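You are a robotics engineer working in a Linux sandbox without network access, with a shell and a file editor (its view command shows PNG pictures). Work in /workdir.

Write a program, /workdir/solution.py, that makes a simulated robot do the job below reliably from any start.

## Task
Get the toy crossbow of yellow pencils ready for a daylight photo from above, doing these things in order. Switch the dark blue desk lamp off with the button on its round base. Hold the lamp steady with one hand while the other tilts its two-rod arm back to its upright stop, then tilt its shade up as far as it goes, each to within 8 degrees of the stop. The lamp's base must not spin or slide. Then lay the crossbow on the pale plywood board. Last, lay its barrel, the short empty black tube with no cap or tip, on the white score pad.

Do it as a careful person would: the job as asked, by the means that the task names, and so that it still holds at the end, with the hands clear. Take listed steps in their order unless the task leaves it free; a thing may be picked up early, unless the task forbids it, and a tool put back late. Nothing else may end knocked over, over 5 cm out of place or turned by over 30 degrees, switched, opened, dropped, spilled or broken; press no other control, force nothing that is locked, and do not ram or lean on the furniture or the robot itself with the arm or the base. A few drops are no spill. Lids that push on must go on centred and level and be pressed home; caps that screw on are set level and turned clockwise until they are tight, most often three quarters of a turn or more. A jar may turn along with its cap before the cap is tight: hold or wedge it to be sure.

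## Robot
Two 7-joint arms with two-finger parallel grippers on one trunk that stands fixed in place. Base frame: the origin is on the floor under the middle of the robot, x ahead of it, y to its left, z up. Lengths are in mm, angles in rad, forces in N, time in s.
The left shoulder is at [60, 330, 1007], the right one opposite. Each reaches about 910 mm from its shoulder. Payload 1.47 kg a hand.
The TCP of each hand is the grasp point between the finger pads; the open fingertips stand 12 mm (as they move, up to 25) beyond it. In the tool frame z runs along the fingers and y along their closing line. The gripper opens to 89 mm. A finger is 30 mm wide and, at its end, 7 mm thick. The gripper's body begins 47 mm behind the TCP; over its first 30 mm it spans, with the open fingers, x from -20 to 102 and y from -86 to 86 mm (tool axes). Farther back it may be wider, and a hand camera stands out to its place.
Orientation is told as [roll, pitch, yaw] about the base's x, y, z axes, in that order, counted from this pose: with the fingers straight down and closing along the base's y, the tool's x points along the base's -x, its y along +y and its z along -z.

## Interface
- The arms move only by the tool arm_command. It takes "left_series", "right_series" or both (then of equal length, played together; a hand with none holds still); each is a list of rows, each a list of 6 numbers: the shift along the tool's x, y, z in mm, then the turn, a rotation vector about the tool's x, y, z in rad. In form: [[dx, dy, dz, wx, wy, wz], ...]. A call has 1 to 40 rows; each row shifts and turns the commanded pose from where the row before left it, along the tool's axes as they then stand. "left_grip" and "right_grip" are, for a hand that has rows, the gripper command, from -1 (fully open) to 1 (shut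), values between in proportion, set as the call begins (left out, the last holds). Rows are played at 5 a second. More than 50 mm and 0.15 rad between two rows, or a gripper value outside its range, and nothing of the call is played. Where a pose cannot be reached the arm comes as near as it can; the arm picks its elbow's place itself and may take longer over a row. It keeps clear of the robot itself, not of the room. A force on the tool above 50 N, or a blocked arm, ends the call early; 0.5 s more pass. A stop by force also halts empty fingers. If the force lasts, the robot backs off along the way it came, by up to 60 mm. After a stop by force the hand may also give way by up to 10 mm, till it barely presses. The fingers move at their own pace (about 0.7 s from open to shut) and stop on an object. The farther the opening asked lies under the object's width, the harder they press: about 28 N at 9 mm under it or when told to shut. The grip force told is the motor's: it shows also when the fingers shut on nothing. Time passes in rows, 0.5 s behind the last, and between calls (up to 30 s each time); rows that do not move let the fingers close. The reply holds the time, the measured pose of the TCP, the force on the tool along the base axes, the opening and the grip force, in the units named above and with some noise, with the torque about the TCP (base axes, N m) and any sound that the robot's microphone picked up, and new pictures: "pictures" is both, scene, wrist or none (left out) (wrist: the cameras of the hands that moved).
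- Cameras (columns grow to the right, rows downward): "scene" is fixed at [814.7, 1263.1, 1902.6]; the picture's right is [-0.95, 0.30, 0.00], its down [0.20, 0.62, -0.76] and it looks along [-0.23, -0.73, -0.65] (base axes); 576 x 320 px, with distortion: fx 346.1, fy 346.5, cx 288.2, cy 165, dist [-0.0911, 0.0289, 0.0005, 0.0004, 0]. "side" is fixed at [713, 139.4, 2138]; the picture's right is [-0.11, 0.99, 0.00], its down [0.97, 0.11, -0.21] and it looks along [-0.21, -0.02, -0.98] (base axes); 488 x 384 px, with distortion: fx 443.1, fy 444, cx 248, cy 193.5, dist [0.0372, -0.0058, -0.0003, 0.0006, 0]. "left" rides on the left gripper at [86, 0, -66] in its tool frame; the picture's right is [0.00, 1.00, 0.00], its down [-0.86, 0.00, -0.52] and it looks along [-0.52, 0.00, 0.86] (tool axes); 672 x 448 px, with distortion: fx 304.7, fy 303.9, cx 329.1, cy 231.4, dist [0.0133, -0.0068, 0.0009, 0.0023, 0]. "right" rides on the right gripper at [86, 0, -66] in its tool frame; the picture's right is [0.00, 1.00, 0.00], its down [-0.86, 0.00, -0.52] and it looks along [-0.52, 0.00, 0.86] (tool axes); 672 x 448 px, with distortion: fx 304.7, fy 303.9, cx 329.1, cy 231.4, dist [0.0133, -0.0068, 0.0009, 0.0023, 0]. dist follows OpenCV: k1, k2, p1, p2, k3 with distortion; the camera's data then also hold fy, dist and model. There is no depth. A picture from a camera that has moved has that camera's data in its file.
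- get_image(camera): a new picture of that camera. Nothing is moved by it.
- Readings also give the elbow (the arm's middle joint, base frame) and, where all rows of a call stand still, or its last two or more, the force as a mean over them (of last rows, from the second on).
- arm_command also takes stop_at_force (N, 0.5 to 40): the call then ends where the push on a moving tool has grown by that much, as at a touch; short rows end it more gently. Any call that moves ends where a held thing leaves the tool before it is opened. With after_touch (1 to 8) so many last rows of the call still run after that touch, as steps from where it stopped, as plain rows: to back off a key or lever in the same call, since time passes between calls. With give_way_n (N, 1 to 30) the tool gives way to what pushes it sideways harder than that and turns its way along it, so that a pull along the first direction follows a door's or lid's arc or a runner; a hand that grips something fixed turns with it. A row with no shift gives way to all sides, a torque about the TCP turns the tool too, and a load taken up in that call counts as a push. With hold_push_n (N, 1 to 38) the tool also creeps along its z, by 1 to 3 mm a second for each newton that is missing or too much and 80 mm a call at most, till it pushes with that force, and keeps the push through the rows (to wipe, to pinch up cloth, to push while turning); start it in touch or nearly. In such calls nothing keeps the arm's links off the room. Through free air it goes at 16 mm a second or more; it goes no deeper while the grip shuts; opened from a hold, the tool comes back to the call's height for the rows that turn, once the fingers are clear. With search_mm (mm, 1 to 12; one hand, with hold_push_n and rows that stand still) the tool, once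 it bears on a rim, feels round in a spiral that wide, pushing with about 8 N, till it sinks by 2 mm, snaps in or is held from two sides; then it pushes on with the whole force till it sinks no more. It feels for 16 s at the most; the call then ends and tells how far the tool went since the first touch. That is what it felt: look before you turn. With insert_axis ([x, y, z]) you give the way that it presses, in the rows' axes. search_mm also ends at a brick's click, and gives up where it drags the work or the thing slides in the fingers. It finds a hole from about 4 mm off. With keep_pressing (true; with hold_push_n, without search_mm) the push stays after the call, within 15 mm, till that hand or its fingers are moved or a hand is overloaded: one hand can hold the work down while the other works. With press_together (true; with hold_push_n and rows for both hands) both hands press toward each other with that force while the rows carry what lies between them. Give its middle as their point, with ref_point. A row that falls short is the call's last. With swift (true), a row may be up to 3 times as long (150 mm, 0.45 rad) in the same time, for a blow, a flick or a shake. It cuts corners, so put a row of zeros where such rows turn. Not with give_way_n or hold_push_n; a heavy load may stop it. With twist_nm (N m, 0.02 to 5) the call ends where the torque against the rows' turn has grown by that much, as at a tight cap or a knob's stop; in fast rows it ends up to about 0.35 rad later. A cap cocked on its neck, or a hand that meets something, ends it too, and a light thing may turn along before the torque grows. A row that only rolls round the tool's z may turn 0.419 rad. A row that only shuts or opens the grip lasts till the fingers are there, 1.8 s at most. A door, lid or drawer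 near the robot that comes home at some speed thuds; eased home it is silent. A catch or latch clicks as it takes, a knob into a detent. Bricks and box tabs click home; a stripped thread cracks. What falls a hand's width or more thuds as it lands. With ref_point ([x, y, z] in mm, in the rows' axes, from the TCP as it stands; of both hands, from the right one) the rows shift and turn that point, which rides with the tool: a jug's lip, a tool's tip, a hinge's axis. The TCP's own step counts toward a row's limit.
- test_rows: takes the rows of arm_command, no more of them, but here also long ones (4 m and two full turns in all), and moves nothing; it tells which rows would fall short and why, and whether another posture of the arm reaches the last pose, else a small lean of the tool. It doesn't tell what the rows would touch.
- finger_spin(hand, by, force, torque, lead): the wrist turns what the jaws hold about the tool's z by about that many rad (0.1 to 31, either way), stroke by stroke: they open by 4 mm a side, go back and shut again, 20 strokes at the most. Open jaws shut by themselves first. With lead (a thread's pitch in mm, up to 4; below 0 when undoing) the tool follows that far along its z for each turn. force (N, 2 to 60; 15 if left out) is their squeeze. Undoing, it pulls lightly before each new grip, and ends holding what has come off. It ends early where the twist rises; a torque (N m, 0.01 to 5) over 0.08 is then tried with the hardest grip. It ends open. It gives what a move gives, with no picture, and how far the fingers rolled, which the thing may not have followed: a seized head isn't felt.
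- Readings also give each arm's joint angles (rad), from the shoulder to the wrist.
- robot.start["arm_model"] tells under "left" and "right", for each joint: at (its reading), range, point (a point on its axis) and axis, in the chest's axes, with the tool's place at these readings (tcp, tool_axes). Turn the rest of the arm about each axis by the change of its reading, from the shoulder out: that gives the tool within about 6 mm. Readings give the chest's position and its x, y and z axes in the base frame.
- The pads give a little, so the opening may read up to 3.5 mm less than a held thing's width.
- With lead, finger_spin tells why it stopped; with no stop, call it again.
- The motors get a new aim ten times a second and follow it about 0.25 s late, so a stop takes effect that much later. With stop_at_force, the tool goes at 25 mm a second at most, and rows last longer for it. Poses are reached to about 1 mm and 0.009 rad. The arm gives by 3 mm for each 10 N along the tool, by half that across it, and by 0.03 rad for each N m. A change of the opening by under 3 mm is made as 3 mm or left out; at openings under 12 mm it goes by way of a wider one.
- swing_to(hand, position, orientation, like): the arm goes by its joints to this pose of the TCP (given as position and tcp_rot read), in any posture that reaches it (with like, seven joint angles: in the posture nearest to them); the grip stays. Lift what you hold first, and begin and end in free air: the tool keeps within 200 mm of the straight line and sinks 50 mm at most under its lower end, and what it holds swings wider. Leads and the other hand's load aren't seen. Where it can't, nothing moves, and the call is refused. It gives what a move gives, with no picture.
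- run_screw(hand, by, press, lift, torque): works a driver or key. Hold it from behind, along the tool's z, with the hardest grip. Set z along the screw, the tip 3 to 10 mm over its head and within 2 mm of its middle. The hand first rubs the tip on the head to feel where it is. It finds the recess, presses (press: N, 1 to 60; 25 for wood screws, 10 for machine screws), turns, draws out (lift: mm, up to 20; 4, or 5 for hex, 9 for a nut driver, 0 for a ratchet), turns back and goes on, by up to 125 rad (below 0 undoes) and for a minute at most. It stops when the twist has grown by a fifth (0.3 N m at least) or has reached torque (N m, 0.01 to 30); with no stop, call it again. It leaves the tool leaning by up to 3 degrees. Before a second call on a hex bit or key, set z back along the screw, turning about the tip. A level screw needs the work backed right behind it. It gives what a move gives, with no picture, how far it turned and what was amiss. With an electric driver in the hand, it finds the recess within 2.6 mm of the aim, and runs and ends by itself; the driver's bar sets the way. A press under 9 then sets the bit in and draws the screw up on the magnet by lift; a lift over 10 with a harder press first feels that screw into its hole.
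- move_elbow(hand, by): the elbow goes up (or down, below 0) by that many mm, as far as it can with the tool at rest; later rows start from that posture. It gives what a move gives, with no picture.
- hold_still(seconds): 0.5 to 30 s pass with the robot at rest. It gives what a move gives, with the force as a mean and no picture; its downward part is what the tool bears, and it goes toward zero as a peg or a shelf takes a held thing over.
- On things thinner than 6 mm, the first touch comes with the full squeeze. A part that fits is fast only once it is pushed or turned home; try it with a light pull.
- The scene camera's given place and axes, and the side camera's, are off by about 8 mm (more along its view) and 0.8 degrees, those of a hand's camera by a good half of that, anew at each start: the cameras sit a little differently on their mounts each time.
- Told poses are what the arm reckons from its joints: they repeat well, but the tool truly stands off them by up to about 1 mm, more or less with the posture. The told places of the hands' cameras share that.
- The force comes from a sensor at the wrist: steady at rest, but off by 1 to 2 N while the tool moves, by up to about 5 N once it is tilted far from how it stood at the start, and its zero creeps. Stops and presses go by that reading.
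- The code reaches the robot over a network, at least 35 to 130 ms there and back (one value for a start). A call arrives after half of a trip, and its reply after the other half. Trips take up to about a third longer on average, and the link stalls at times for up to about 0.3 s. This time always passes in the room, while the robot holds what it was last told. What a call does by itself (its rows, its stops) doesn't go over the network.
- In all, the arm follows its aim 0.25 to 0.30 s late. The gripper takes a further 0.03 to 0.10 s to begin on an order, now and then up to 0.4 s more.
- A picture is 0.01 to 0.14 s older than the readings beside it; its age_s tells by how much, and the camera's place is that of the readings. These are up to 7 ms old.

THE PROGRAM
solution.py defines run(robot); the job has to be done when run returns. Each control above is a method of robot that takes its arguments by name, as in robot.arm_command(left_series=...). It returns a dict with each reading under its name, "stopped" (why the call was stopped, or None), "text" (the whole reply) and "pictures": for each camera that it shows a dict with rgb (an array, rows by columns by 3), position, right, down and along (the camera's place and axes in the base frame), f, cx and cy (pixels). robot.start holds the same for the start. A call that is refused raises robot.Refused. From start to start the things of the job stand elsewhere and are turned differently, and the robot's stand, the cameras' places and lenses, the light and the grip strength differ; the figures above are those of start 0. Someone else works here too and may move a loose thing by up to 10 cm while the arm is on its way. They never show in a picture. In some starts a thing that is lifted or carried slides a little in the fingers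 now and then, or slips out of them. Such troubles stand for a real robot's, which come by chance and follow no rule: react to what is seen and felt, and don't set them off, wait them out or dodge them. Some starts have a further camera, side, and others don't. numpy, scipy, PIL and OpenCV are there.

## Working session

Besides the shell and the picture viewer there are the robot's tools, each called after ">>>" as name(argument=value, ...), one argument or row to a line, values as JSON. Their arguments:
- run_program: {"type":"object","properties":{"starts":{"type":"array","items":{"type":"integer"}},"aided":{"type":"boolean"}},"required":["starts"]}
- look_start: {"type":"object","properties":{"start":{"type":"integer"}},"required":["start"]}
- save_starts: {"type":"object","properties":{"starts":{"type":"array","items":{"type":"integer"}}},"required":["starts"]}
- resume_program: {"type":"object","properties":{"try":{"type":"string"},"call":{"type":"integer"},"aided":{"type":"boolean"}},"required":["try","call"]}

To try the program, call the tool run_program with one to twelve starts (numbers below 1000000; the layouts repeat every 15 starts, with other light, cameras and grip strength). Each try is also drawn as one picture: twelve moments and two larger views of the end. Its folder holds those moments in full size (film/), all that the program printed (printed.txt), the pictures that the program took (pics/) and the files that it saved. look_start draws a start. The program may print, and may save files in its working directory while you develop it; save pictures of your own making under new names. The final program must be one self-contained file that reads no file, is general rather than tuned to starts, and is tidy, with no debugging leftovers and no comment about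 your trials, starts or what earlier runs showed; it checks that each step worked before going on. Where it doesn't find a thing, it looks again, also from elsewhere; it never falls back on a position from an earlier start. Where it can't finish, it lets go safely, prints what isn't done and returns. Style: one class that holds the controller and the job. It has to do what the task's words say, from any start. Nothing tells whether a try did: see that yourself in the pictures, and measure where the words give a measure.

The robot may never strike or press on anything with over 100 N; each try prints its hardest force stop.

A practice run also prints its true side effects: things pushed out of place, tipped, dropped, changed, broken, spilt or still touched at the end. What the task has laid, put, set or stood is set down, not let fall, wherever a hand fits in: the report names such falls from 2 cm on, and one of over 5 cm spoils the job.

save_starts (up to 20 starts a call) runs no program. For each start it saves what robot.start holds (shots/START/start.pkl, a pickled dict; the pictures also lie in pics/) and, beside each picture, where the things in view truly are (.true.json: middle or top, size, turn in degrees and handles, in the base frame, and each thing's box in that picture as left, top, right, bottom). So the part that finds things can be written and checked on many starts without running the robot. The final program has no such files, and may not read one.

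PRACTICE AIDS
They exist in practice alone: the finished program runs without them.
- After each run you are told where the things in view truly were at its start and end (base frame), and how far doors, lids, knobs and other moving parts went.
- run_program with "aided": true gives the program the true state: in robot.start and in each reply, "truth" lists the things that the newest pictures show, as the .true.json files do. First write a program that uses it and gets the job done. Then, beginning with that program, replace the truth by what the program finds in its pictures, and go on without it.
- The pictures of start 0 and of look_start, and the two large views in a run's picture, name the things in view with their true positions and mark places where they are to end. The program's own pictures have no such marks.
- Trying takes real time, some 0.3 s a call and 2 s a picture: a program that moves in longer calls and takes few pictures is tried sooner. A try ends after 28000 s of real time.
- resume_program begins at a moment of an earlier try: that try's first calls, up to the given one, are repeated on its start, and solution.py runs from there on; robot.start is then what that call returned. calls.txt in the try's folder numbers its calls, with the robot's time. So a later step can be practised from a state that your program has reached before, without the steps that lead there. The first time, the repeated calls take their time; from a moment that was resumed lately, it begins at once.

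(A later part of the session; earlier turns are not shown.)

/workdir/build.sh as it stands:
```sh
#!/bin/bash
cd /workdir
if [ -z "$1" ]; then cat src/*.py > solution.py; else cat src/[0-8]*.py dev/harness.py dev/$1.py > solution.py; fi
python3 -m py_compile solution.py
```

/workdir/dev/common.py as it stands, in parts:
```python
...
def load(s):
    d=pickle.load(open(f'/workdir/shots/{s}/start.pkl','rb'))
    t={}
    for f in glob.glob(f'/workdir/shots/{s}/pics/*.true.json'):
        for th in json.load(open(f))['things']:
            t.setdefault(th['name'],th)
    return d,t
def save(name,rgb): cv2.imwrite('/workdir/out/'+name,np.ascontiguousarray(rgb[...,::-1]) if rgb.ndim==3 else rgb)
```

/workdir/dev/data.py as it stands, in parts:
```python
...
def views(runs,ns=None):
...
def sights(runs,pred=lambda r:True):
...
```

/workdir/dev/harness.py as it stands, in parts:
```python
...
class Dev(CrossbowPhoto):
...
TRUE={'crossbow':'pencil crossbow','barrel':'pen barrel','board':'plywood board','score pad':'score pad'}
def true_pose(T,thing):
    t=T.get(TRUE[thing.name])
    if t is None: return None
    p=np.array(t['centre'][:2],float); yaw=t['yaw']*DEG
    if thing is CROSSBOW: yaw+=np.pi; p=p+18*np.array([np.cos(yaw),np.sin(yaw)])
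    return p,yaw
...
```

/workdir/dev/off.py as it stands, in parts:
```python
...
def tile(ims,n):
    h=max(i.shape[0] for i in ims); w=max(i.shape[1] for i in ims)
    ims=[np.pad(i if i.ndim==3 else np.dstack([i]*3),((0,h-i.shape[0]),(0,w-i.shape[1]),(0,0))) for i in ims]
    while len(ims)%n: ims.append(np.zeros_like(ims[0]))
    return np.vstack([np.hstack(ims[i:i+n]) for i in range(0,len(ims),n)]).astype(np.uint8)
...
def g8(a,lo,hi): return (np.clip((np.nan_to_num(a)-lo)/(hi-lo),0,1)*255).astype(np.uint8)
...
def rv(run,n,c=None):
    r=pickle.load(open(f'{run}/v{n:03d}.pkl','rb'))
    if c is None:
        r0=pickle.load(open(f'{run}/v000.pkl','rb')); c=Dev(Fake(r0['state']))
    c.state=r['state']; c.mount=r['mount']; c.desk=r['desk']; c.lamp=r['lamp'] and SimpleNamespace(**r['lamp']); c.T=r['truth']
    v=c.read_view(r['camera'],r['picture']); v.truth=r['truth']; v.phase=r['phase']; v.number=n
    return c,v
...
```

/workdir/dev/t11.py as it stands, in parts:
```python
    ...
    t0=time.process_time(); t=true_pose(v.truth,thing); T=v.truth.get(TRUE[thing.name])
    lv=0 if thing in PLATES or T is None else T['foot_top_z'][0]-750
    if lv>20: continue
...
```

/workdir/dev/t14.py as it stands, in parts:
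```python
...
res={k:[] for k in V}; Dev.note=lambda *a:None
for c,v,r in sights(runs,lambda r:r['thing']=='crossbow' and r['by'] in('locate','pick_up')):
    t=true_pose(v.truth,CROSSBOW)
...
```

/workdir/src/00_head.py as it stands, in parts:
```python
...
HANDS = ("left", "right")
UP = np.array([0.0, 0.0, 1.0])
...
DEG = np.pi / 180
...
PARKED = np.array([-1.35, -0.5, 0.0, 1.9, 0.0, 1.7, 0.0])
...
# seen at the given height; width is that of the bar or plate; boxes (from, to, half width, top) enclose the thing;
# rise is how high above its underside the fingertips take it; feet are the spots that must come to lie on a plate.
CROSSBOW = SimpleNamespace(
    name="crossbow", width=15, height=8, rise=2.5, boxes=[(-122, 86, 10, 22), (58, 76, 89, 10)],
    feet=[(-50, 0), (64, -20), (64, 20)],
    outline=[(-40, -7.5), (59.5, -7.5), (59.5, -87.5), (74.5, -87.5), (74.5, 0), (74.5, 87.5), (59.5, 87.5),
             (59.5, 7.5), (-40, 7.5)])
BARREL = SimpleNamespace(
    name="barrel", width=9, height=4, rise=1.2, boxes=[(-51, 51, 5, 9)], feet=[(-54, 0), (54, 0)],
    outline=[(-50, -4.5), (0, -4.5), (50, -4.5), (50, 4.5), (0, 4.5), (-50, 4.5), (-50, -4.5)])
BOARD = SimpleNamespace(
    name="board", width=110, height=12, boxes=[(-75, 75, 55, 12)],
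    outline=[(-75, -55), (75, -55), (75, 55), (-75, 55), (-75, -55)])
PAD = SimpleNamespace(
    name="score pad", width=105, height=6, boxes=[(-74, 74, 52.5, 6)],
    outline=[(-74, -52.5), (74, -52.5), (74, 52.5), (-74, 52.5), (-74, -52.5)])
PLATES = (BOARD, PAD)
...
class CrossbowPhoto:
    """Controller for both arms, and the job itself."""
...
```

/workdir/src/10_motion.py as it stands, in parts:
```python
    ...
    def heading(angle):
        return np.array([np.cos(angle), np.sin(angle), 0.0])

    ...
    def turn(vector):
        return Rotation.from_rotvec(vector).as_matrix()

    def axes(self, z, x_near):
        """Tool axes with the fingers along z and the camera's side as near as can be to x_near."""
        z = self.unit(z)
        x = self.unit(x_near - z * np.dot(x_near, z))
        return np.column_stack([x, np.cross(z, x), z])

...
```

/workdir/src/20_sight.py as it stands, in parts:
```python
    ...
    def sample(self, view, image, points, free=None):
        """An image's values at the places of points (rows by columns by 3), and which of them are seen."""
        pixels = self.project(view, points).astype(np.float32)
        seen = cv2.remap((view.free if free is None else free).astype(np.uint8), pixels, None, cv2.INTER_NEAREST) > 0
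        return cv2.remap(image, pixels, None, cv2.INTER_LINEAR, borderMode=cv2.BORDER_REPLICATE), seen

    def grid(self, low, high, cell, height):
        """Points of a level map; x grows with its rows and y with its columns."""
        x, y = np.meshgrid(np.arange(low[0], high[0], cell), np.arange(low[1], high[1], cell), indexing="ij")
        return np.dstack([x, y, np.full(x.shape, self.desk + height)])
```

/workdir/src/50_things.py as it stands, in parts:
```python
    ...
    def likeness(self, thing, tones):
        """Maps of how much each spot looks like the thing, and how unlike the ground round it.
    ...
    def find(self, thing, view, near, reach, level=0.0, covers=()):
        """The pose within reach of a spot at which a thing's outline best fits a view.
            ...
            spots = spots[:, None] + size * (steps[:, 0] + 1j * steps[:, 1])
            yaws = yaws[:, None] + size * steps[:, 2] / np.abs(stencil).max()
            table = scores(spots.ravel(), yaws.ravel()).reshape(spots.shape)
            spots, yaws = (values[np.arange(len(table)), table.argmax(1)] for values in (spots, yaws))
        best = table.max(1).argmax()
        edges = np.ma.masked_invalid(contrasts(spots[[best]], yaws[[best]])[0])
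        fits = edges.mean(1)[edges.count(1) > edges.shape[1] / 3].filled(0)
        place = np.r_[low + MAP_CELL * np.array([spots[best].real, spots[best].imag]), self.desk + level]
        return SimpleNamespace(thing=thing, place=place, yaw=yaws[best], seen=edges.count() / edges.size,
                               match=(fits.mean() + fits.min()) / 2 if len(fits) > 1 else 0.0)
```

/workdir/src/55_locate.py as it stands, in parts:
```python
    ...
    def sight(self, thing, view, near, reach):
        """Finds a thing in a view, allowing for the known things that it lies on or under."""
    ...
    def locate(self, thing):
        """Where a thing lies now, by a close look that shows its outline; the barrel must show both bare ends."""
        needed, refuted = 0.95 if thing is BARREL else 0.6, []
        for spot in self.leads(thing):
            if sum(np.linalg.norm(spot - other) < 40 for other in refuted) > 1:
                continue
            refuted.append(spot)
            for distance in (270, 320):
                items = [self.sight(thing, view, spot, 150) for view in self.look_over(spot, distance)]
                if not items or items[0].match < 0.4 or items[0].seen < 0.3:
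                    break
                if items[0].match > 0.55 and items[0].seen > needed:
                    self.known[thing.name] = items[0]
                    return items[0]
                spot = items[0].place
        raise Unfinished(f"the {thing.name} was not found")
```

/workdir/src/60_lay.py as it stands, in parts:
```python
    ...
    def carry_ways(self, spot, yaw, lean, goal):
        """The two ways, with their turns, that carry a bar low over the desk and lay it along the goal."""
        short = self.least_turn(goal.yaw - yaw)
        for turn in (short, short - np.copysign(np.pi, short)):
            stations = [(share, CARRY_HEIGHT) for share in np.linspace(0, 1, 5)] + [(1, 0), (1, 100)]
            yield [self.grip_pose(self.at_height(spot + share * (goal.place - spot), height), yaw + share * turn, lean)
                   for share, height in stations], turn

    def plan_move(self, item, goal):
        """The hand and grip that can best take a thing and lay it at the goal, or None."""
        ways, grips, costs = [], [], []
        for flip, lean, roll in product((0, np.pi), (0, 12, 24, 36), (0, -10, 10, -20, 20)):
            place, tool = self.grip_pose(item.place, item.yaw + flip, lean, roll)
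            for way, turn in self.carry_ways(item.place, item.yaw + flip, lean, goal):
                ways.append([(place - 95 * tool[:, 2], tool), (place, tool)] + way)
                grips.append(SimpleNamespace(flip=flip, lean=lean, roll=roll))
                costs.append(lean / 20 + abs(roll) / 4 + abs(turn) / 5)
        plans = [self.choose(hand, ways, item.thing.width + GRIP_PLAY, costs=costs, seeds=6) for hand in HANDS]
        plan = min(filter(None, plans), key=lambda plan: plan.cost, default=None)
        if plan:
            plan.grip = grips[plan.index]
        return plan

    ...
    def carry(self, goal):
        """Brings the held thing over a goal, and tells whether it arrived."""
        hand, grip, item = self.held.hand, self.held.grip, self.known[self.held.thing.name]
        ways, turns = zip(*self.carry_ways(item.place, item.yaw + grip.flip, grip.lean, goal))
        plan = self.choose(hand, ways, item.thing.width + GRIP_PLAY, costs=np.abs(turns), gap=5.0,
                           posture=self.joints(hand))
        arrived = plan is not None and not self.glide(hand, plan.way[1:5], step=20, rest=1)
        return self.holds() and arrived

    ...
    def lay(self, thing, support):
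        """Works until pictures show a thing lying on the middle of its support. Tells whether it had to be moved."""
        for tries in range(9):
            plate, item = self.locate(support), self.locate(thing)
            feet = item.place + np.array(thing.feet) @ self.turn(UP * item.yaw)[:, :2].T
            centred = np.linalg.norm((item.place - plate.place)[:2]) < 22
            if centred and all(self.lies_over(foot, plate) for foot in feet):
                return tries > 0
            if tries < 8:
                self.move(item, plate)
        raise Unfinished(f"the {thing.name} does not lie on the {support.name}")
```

View /workdir/runs/011_start26/film.png

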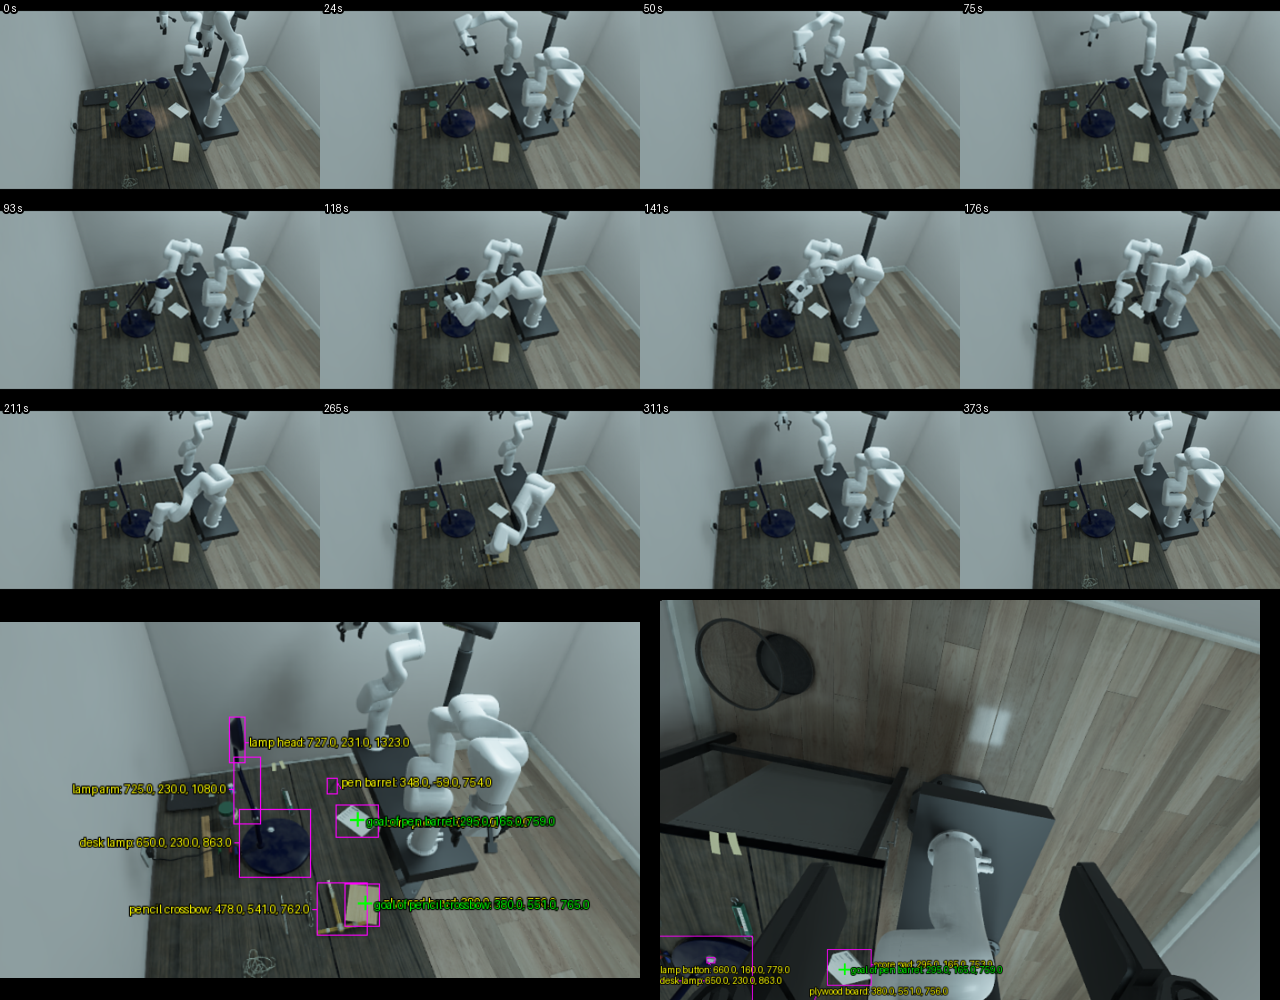

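```bash
cd /workdir/dev && cat > t15.py <<'E'
from data import *
import sys
Dev.note=lambda *a:None
def table(run,n,thing,plate,radius=100):
    c,v=rv('/workdir/runs/'+run,n); T=v.truth
    for h in HANDS: c.state[h+'_joint angles']=PARKED
    p,yaw=true_pose(T,thing); g,gy=true_pose(T,plate)
    goal=SimpleNamespace(thing=plate,place=np.r_[g,750],yaw=gy); out=[]
    for a in range(0,360,30):
        row=''
        for dy in (-30,0,30):
            it=SimpleNamespace(thing=thing,place=np.r_[p,750]+radius*c.heading(a*DEG),yaw=yaw+dy*DEG)
            pl=CrossbowPhoto.plan_move(c,it,goal)
            half=SimpleNamespace(place=(it.place+goal.place)/2,yaw=it.yaw)
            if pl is None: 
                pl=CrossbowPhoto.plan_move(c,it,half); row+='r' if pl else ''
            row+=('%d/%d'%(pl.grip.lean,pl.grip.roll) if pl else 'NONE')+' '
        out.append(f'{a}: {row}')
    print(run,thing.name,p,' | '.join(out))
if __name__=='__main__':
    for run in sys.argv[1:]: table(run,16,CROSSBOW,BOARD)
E
(python3 t15.py 011_start16 010_start17 & python3 t15.py 011_start19 010_start28; wait)
cat > t16.py <<'E'
from data import *
Dev.note=lambda *a:None
ims=[]
for n in (23,25,27):
    for c,v,r in sights(['011_start26'],lambda r:r['view']==n and r['thing']=='crossbow'):
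        s=c.sight(r.thing,v,r.near,r.reach)
        g=c.grid(s.place[:2]-140,s.place[:2]+140,.75,s.place[2]-c.desk+s.thing.height).swapaxes(0,1)
        g2=c.grid(s.place[:2]-140,s.place[:2]+140,1.5,s.place[2]-c.desk+s.thing.height).swapaxes(0,1)
        to,seen=c.sample(v,v.tones,g2); own,busy=c.likeness(s.thing,to*seen[...,None])
        m=cv2.resize(np.dstack([g8(own,0,1)]*3),None,fx=2,fy=2,interpolation=0)
        P=(np.array([(*p,0) for p in s.thing.outline])@c.turn(UP*s.yaw).T)[:,:2]/.75+140/.75
        cv2.polylines(m,[np.round(P).astype(np.int32)],False,(255,0,0),1)
        ims.append(np.vstack([np.clip(c.sample(v,v.rgb,g)[0]*1.6,0,255).astype(np.uint8),m]))
save('t12.png',tile(ims,3))
E
python3 t16.py
```

```text
011_start16 crossbow [628. 665.] 0: 12/0 24/0 NONE  | 30: 12/0 24/0 NONE  | 60: 12/0 12/0 NONE  | 90: 12/0 12/0 12/0  | 120: 0/0 0/0 0/0  | 150: 0/0 0/0 0/0  | 180: 0/0 0/0 0/0  | 210: 0/0 0/0 0/0  | 240: 0/0 0/0 0/0  | 270: 0/0 0/0 0/0  | 300: 0/0 0/0 0/0  | 330: 12/0 12/0 12/0 
010_start17 crossbow [678. 565.] 0: 12/0 36/20 NONE  | 30: 12/0 36/0 NONE  | 60: 12/0 12/0 NONE  | 90: 0/0 0/0 0/0  | 120: 0/0 0/0 0/0  | 150: 0/0 0/0 0/0  | 180: 0/0 0/0 0/0  | 210: 0/0 0/0 0/0  | 240: 0/0 0/0 0/0  | 270: 0/0 0/0 0/0  | 300: 0/0 0/0 0/0  | 330: 12/0 12/0 12/0 
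011_start19 crossbow [678. 615.] 0: 24/0 NONE NONE  | 30: 24/0 NONE NONE  | 60: 12/0 24/0 NONE  | 90: 12/0 12/0 NONE  | 120: 0/0 0/0 0/0  | 150: 0/0 0/0 0/0  | 180: 0/0 0/0 0/0  | 210: 0/0 0/0 0/0  | 240: 0/0 0/0 0/0  | 270: 0/0 0/0 0/0  | 300: 0/0 0/0 0/0  | 330: 12/0 24/0 NONE 
010_start28 crossbow [628. 465.] 0: 0/0 0/0 0/0  | 30: 0/0 0/0 0/0  | 60: 0/0 0/0 0/0  | 90: 0/0 0/0 0/0  | 120: 0/0 0/0 0/0  | 150: 0/0 0/0 0/0  | 180: 0/0 0/0 0/0  | 210: 0/0 0/0 0/0  | 240: 0/0 0/0 0/0  | 270: 0/0 0/0 0/0  | 300: 0/0 0/0 0/0  | 330: 0/0 0/0 0/0 
```

View /workdir/out/t12.png

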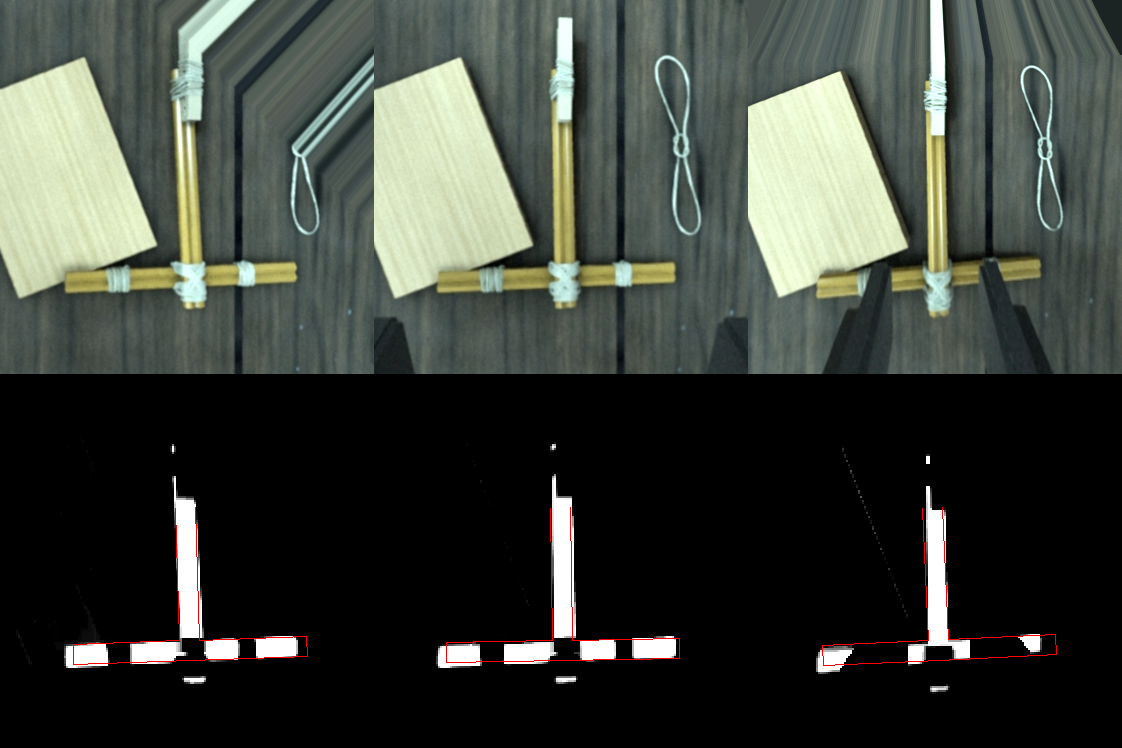

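```bash
cd /workdir && python3 - <<'E'
def sub(p,*pairs):
    s=open('src/'+p).read()
    for a,b in pairs:
        assert s.count(a)==1,(p,a,s.count(a))
        s=s.replace(a,b)
    open('src/'+p,'w').write(s)
sub('60_lay.py',
("for share in np.linspace(0, 1, 5)] +","for share in (0.25, 0.5, 0.75, 1)] +"),
("plan.way[1:5]","plan.way[:4]"),
("(0, 12, 24, 36), (0, -10, 10, -20, 20)","(0, 12, 24, 36, 48), (0, -8, 8, -16, 16)"),
("plate, item = self.locate(support), self.locate(thing)","item, plate = self.locate(thing), self.locate(support)"))
E
cd dev; (python3 t15.py 011_start16 010_start17 & python3 t15.py 011_start19; wait)
cat > t17.py <<'E'
from data import *
import sys,re
src=open('/workdir/src/50_things.py').read().replace("match=(fits.mean()","fits=fits,match=(fits.mean()")
exec('class X:\n'+src); Dev.find=X.find
runs=[os.path.basename(r) for r in sorted(glob.glob('/workdir/runs/01[01]_start*'))]
out=[]
for c,v in views(runs[int(sys.argv[1])::2]):
    if v.position[2]-750>470 or v.axes[2,2]>-0.6 or v.position[2]-750<150: continue
    for thing in (CROSSBOW,BOARD,PAD):
        t=true_pose(v.truth,thing); T=v.truth.get(TRUE[thing.name])
        lv=0 if thing in PLATES or T is None else T['foot_top_z'][0]-750
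        if lv>20: continue
        s=c.find(thing,v,v.position,350,lv)
        err=np.inf if t is None else np.linalg.norm(s.place[:2]-t[0])
        out.append((thing.name,err,s.seen,np.array(s.fits),f'{v.run} {v.number} h={v.position[2]-750:.0f} {np.round(s.place[:2])}'))
pickle.dump(out,open(f'/workdir/out/fits{sys.argv[1]}.pkl','wb'))
E
(python3 t17.py 0 & python3 t17.py 1; wait)
cat > t18.py <<'E'
import pickle,numpy as np
np.set_printoptions(precision=2,suppress=True,linewidth=200)
D=[o for i in (0,1) for o in pickle.load(open(f'/workdir/out/fits{i}.pkl','rb'))]
for name in ('crossbow','board','score pad'):
  for w in (0,.25,.5):
    for need in (.6,.45):
        m=lambda o:(1-w)*o[3].mean()+w*o[3].min() if len(o[3])>1 else 0
        g=sorted([m(o) for o in D if o[0]==name and o[1]<20 and o[2]>need]); b=sorted([m(o) for o in D if o[0]==name and o[1]>=20 and o[2]>need])[::-1]
        print(name,w,need,len(g),np.array(g[:6]),'false',len(b),np.array(b[:6]))
E
python3 t18.py
```

```text
011_start19 crossbow [678. 615.] 0: 24/0 12/8 0/-16  | 30: 24/0 24/8 0/-16  | 60: 12/0 24/0 0/-16  | 90: 12/0 12/0 0/-8  | 120: 0/0 0/0 0/0  | 150: 0/0 0/0 0/0  | 180: 0/0 0/0 0/0  | 210: 0/0 0/0 0/0  | 240: 0/0 0/0 0/0  | 270: 0/0 0/0 0/0  | 300: 0/0 0/0 0/0  | 330: 12/0 24/0 0/-8 
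011_start16 crossbow [628. 665.] 0: 12/0 24/0 0/-8  | 30: 12/0 24/0 0/8  | 60: 12/0 12/0 0/-8  | 90: 12/0 12/0 12/0  | 120: 0/0 0/0 0/0  | 150: 0/0 0/0 0/0  | 180: 0/0 0/0 0/0  | 210: 0/0 0/0 0/0  | 240: 0/0 0/0 0/0  | 270: 0/0 0/0 0/0  | 300: 0/0 0/0 0/0  | 330: 12/0 12/0 12/0 
010_start17 crossbow [678. 565.] 0: 12/0 0/8 0/-8  | 30: 12/0 36/0 12/-8  | 60: 12/0 12/0 0/-8  | 90: 0/0 0/0 0/0  | 120: 0/0 0/0 0/0  | 150: 0/0 0/0 0/0  | 180: 0/0 0/0 0/0  | 210: 0/0 0/0 0/0  | 240: 0/0 0/0 0/0  | 270: 0/0 0/0 0/0  | 300: 0/0 0/0 0/0  | 330: 12/0 12/0 12/0 
crossbow 0 0.6 122 [0.59 0.62 0.63 0.65 0.67 0.67] false 4 [0.36 0.35 0.29 0.  ]
crossbow 0 0.45 124 [0.59 0.62 0.63 0.65 0.67 0.67] false 4 [0.36 0.35 0.29 0.  ]
crossbow 0.25 0.6 122 [0.49 0.52 0.54 0.55 0.55 0.55] false 4 [0.27 0.26 0.21 0.  ]
crossbow 0.25 0.45 124 [0.49 0.52 0.54 0.55 0.55 0.55] false 4 [0.27 0.26 0.21 0.  ]
crossbow 0.5 0.6 122 [0.32 0.37 0.38 0.38 0.38 0.39] false 4 [0.18 0.17 0.13 0.  ]
crossbow 0.5 0.45 124 [0.32 0.37 0.38 0.38 0.38 0.39] false 4 [0.18 0.17 0.13 0.  ]
board 0 0.6 121 [0.7  0.7  0.71 0.72 0.73 0.73] false 14 [0.52 0.41 0.36 0.36 0.34 0.33]
board 0 0.45 133 [0.7  0.7  0.71 0.72 0.73 0.73] false 45 [0.99 0.6  0.54 0.52 0.52 0.49]
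board 0.25 0.6 121 [0.56 0.58 0.58 0.6  0.6  0.62] false 14 [0.47 0.34 0.3  0.3  0.29 0.28]
board 0.25 0.45 133 [0.56 0.58 0.58 0.6  0.6  0.62] false 45 [0.99 0.6  0.51 0.47 0.46 0.45]
board 0.5 0.6 121 [0.43 0.46 0.46 0.47 0.47 0.51] false 14 [0.42 0.26 0.26 0.25 0.23 0.21]
board 0.5 0.45 133 [0.43 0.46 0.46 0.47 0.47 0.51] false 45 [0.99 0.59 0.51 0.44 0.42 0.4 ]
score pad 0 0.6 132 [0.89 0.9  0.9  0.9  0.9  0.9 ] false 25 [0.58 0.48 0.48 0.47 0.46 0.45]
score pad 0 0.45 145 [0.88 0.89 0.9  0.9  0.9  0.9 ] false 45 [0.68 0.58 0.54 0.53 0.51 0.48]
score pad 0.25 0.6 132 [0.82 0.83 0.84 0.85 0.85 0.87] false 25 [0.47 0.43 0.39 0.38 0.37 0.36]
score pad 0.25 0.45 145 [0.82 0.83 0.83 0.84 0.85 0.85] false 45 [0.67 0.48 0.47 0.46 0.46 0.45]
score pad 0.5 0.6 132 [0.74 0.76 0.78 0.79 0.79 0.83] false 25 [0.46 0.3  0.29 0.28 0.28 0.27]
score pad 0.5 0.45 145 [0.74 0.76 0.77 0.78 0.79 0.79] false 45 [0.65 0.46 0.46 0.45 0.44 0.42]
```

```bash
cd /workdir && python3 - <<'E'
def sub(p,*pairs):
    s=open('src/'+p).read()
    for a,b in pairs:
        assert s.count(a)==1,(p,a,s.count(a))
        s=s.replace(a,b)
    open('src/'+p,'w').write(s)
sub('00_head.py',
("""feet are the spots that must come to lie on a plate.
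""","""feet are the spots that must come to lie on a plate.
# A sighting counts from least_match and least_seen on.
"""),
("""    feet=[(-50, 0), (64, -20), (64, 20)],
""","""    feet=[(-50, 0), (64, -20), (64, 20)], least_match=0.48, least_seen=0.6,
"""),
("""boxes=[(-51, 51, 5, 9)], feet=[(-54, 0), (54, 0)],
""","""boxes=[(-51, 51, 5, 9)],
    feet=[(-54, 0), (54, 0)], least_match=0.55, least_seen=0.95,
"""),
("boxes=[(-75, 75, 55, 12)],","boxes=[(-75, 75, 55, 12)], least_match=0.55, least_seen=0.5,"),
("boxes=[(-74, 74, 52.5, 6)],","boxes=[(-74, 74, 52.5, 6)], least_match=0.55, least_seen=0.5,"))
sub('50_things.py',
("""        return SimpleNamespace(thing=thing, place=place, yaw=yaws[best], seen=edges.count() / edges.size,
                               match=(fits.mean() + fits.min()) / 2 if len(fits) > 1 else 0.0)
""","""        match = np.average([fits.mean(), fits.min()], weights=[1, thing is not CROSSBOW]) if len(fits) > 1 else 0.0
        return SimpleNamespace(thing=thing, place=place, yaw=yaws[best], match=match, seen=edges.count() / edges.size)
"""))
sub('55_locate.py',
("        needed, refuted = 0.95 if thing is BARREL else 0.6, []\n","        refuted = []\n"),
("items[0].match > 0.55 and items[0].seen > needed","items[0].match > thing.least_match and items[0].seen > thing.least_seen"))
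E
./build.sh ex7; awk 'length>120{print FILENAME":"FNR": "length}' src/*.py; cd dev; python3 t16.py && echo ok
```

```text
ok
```

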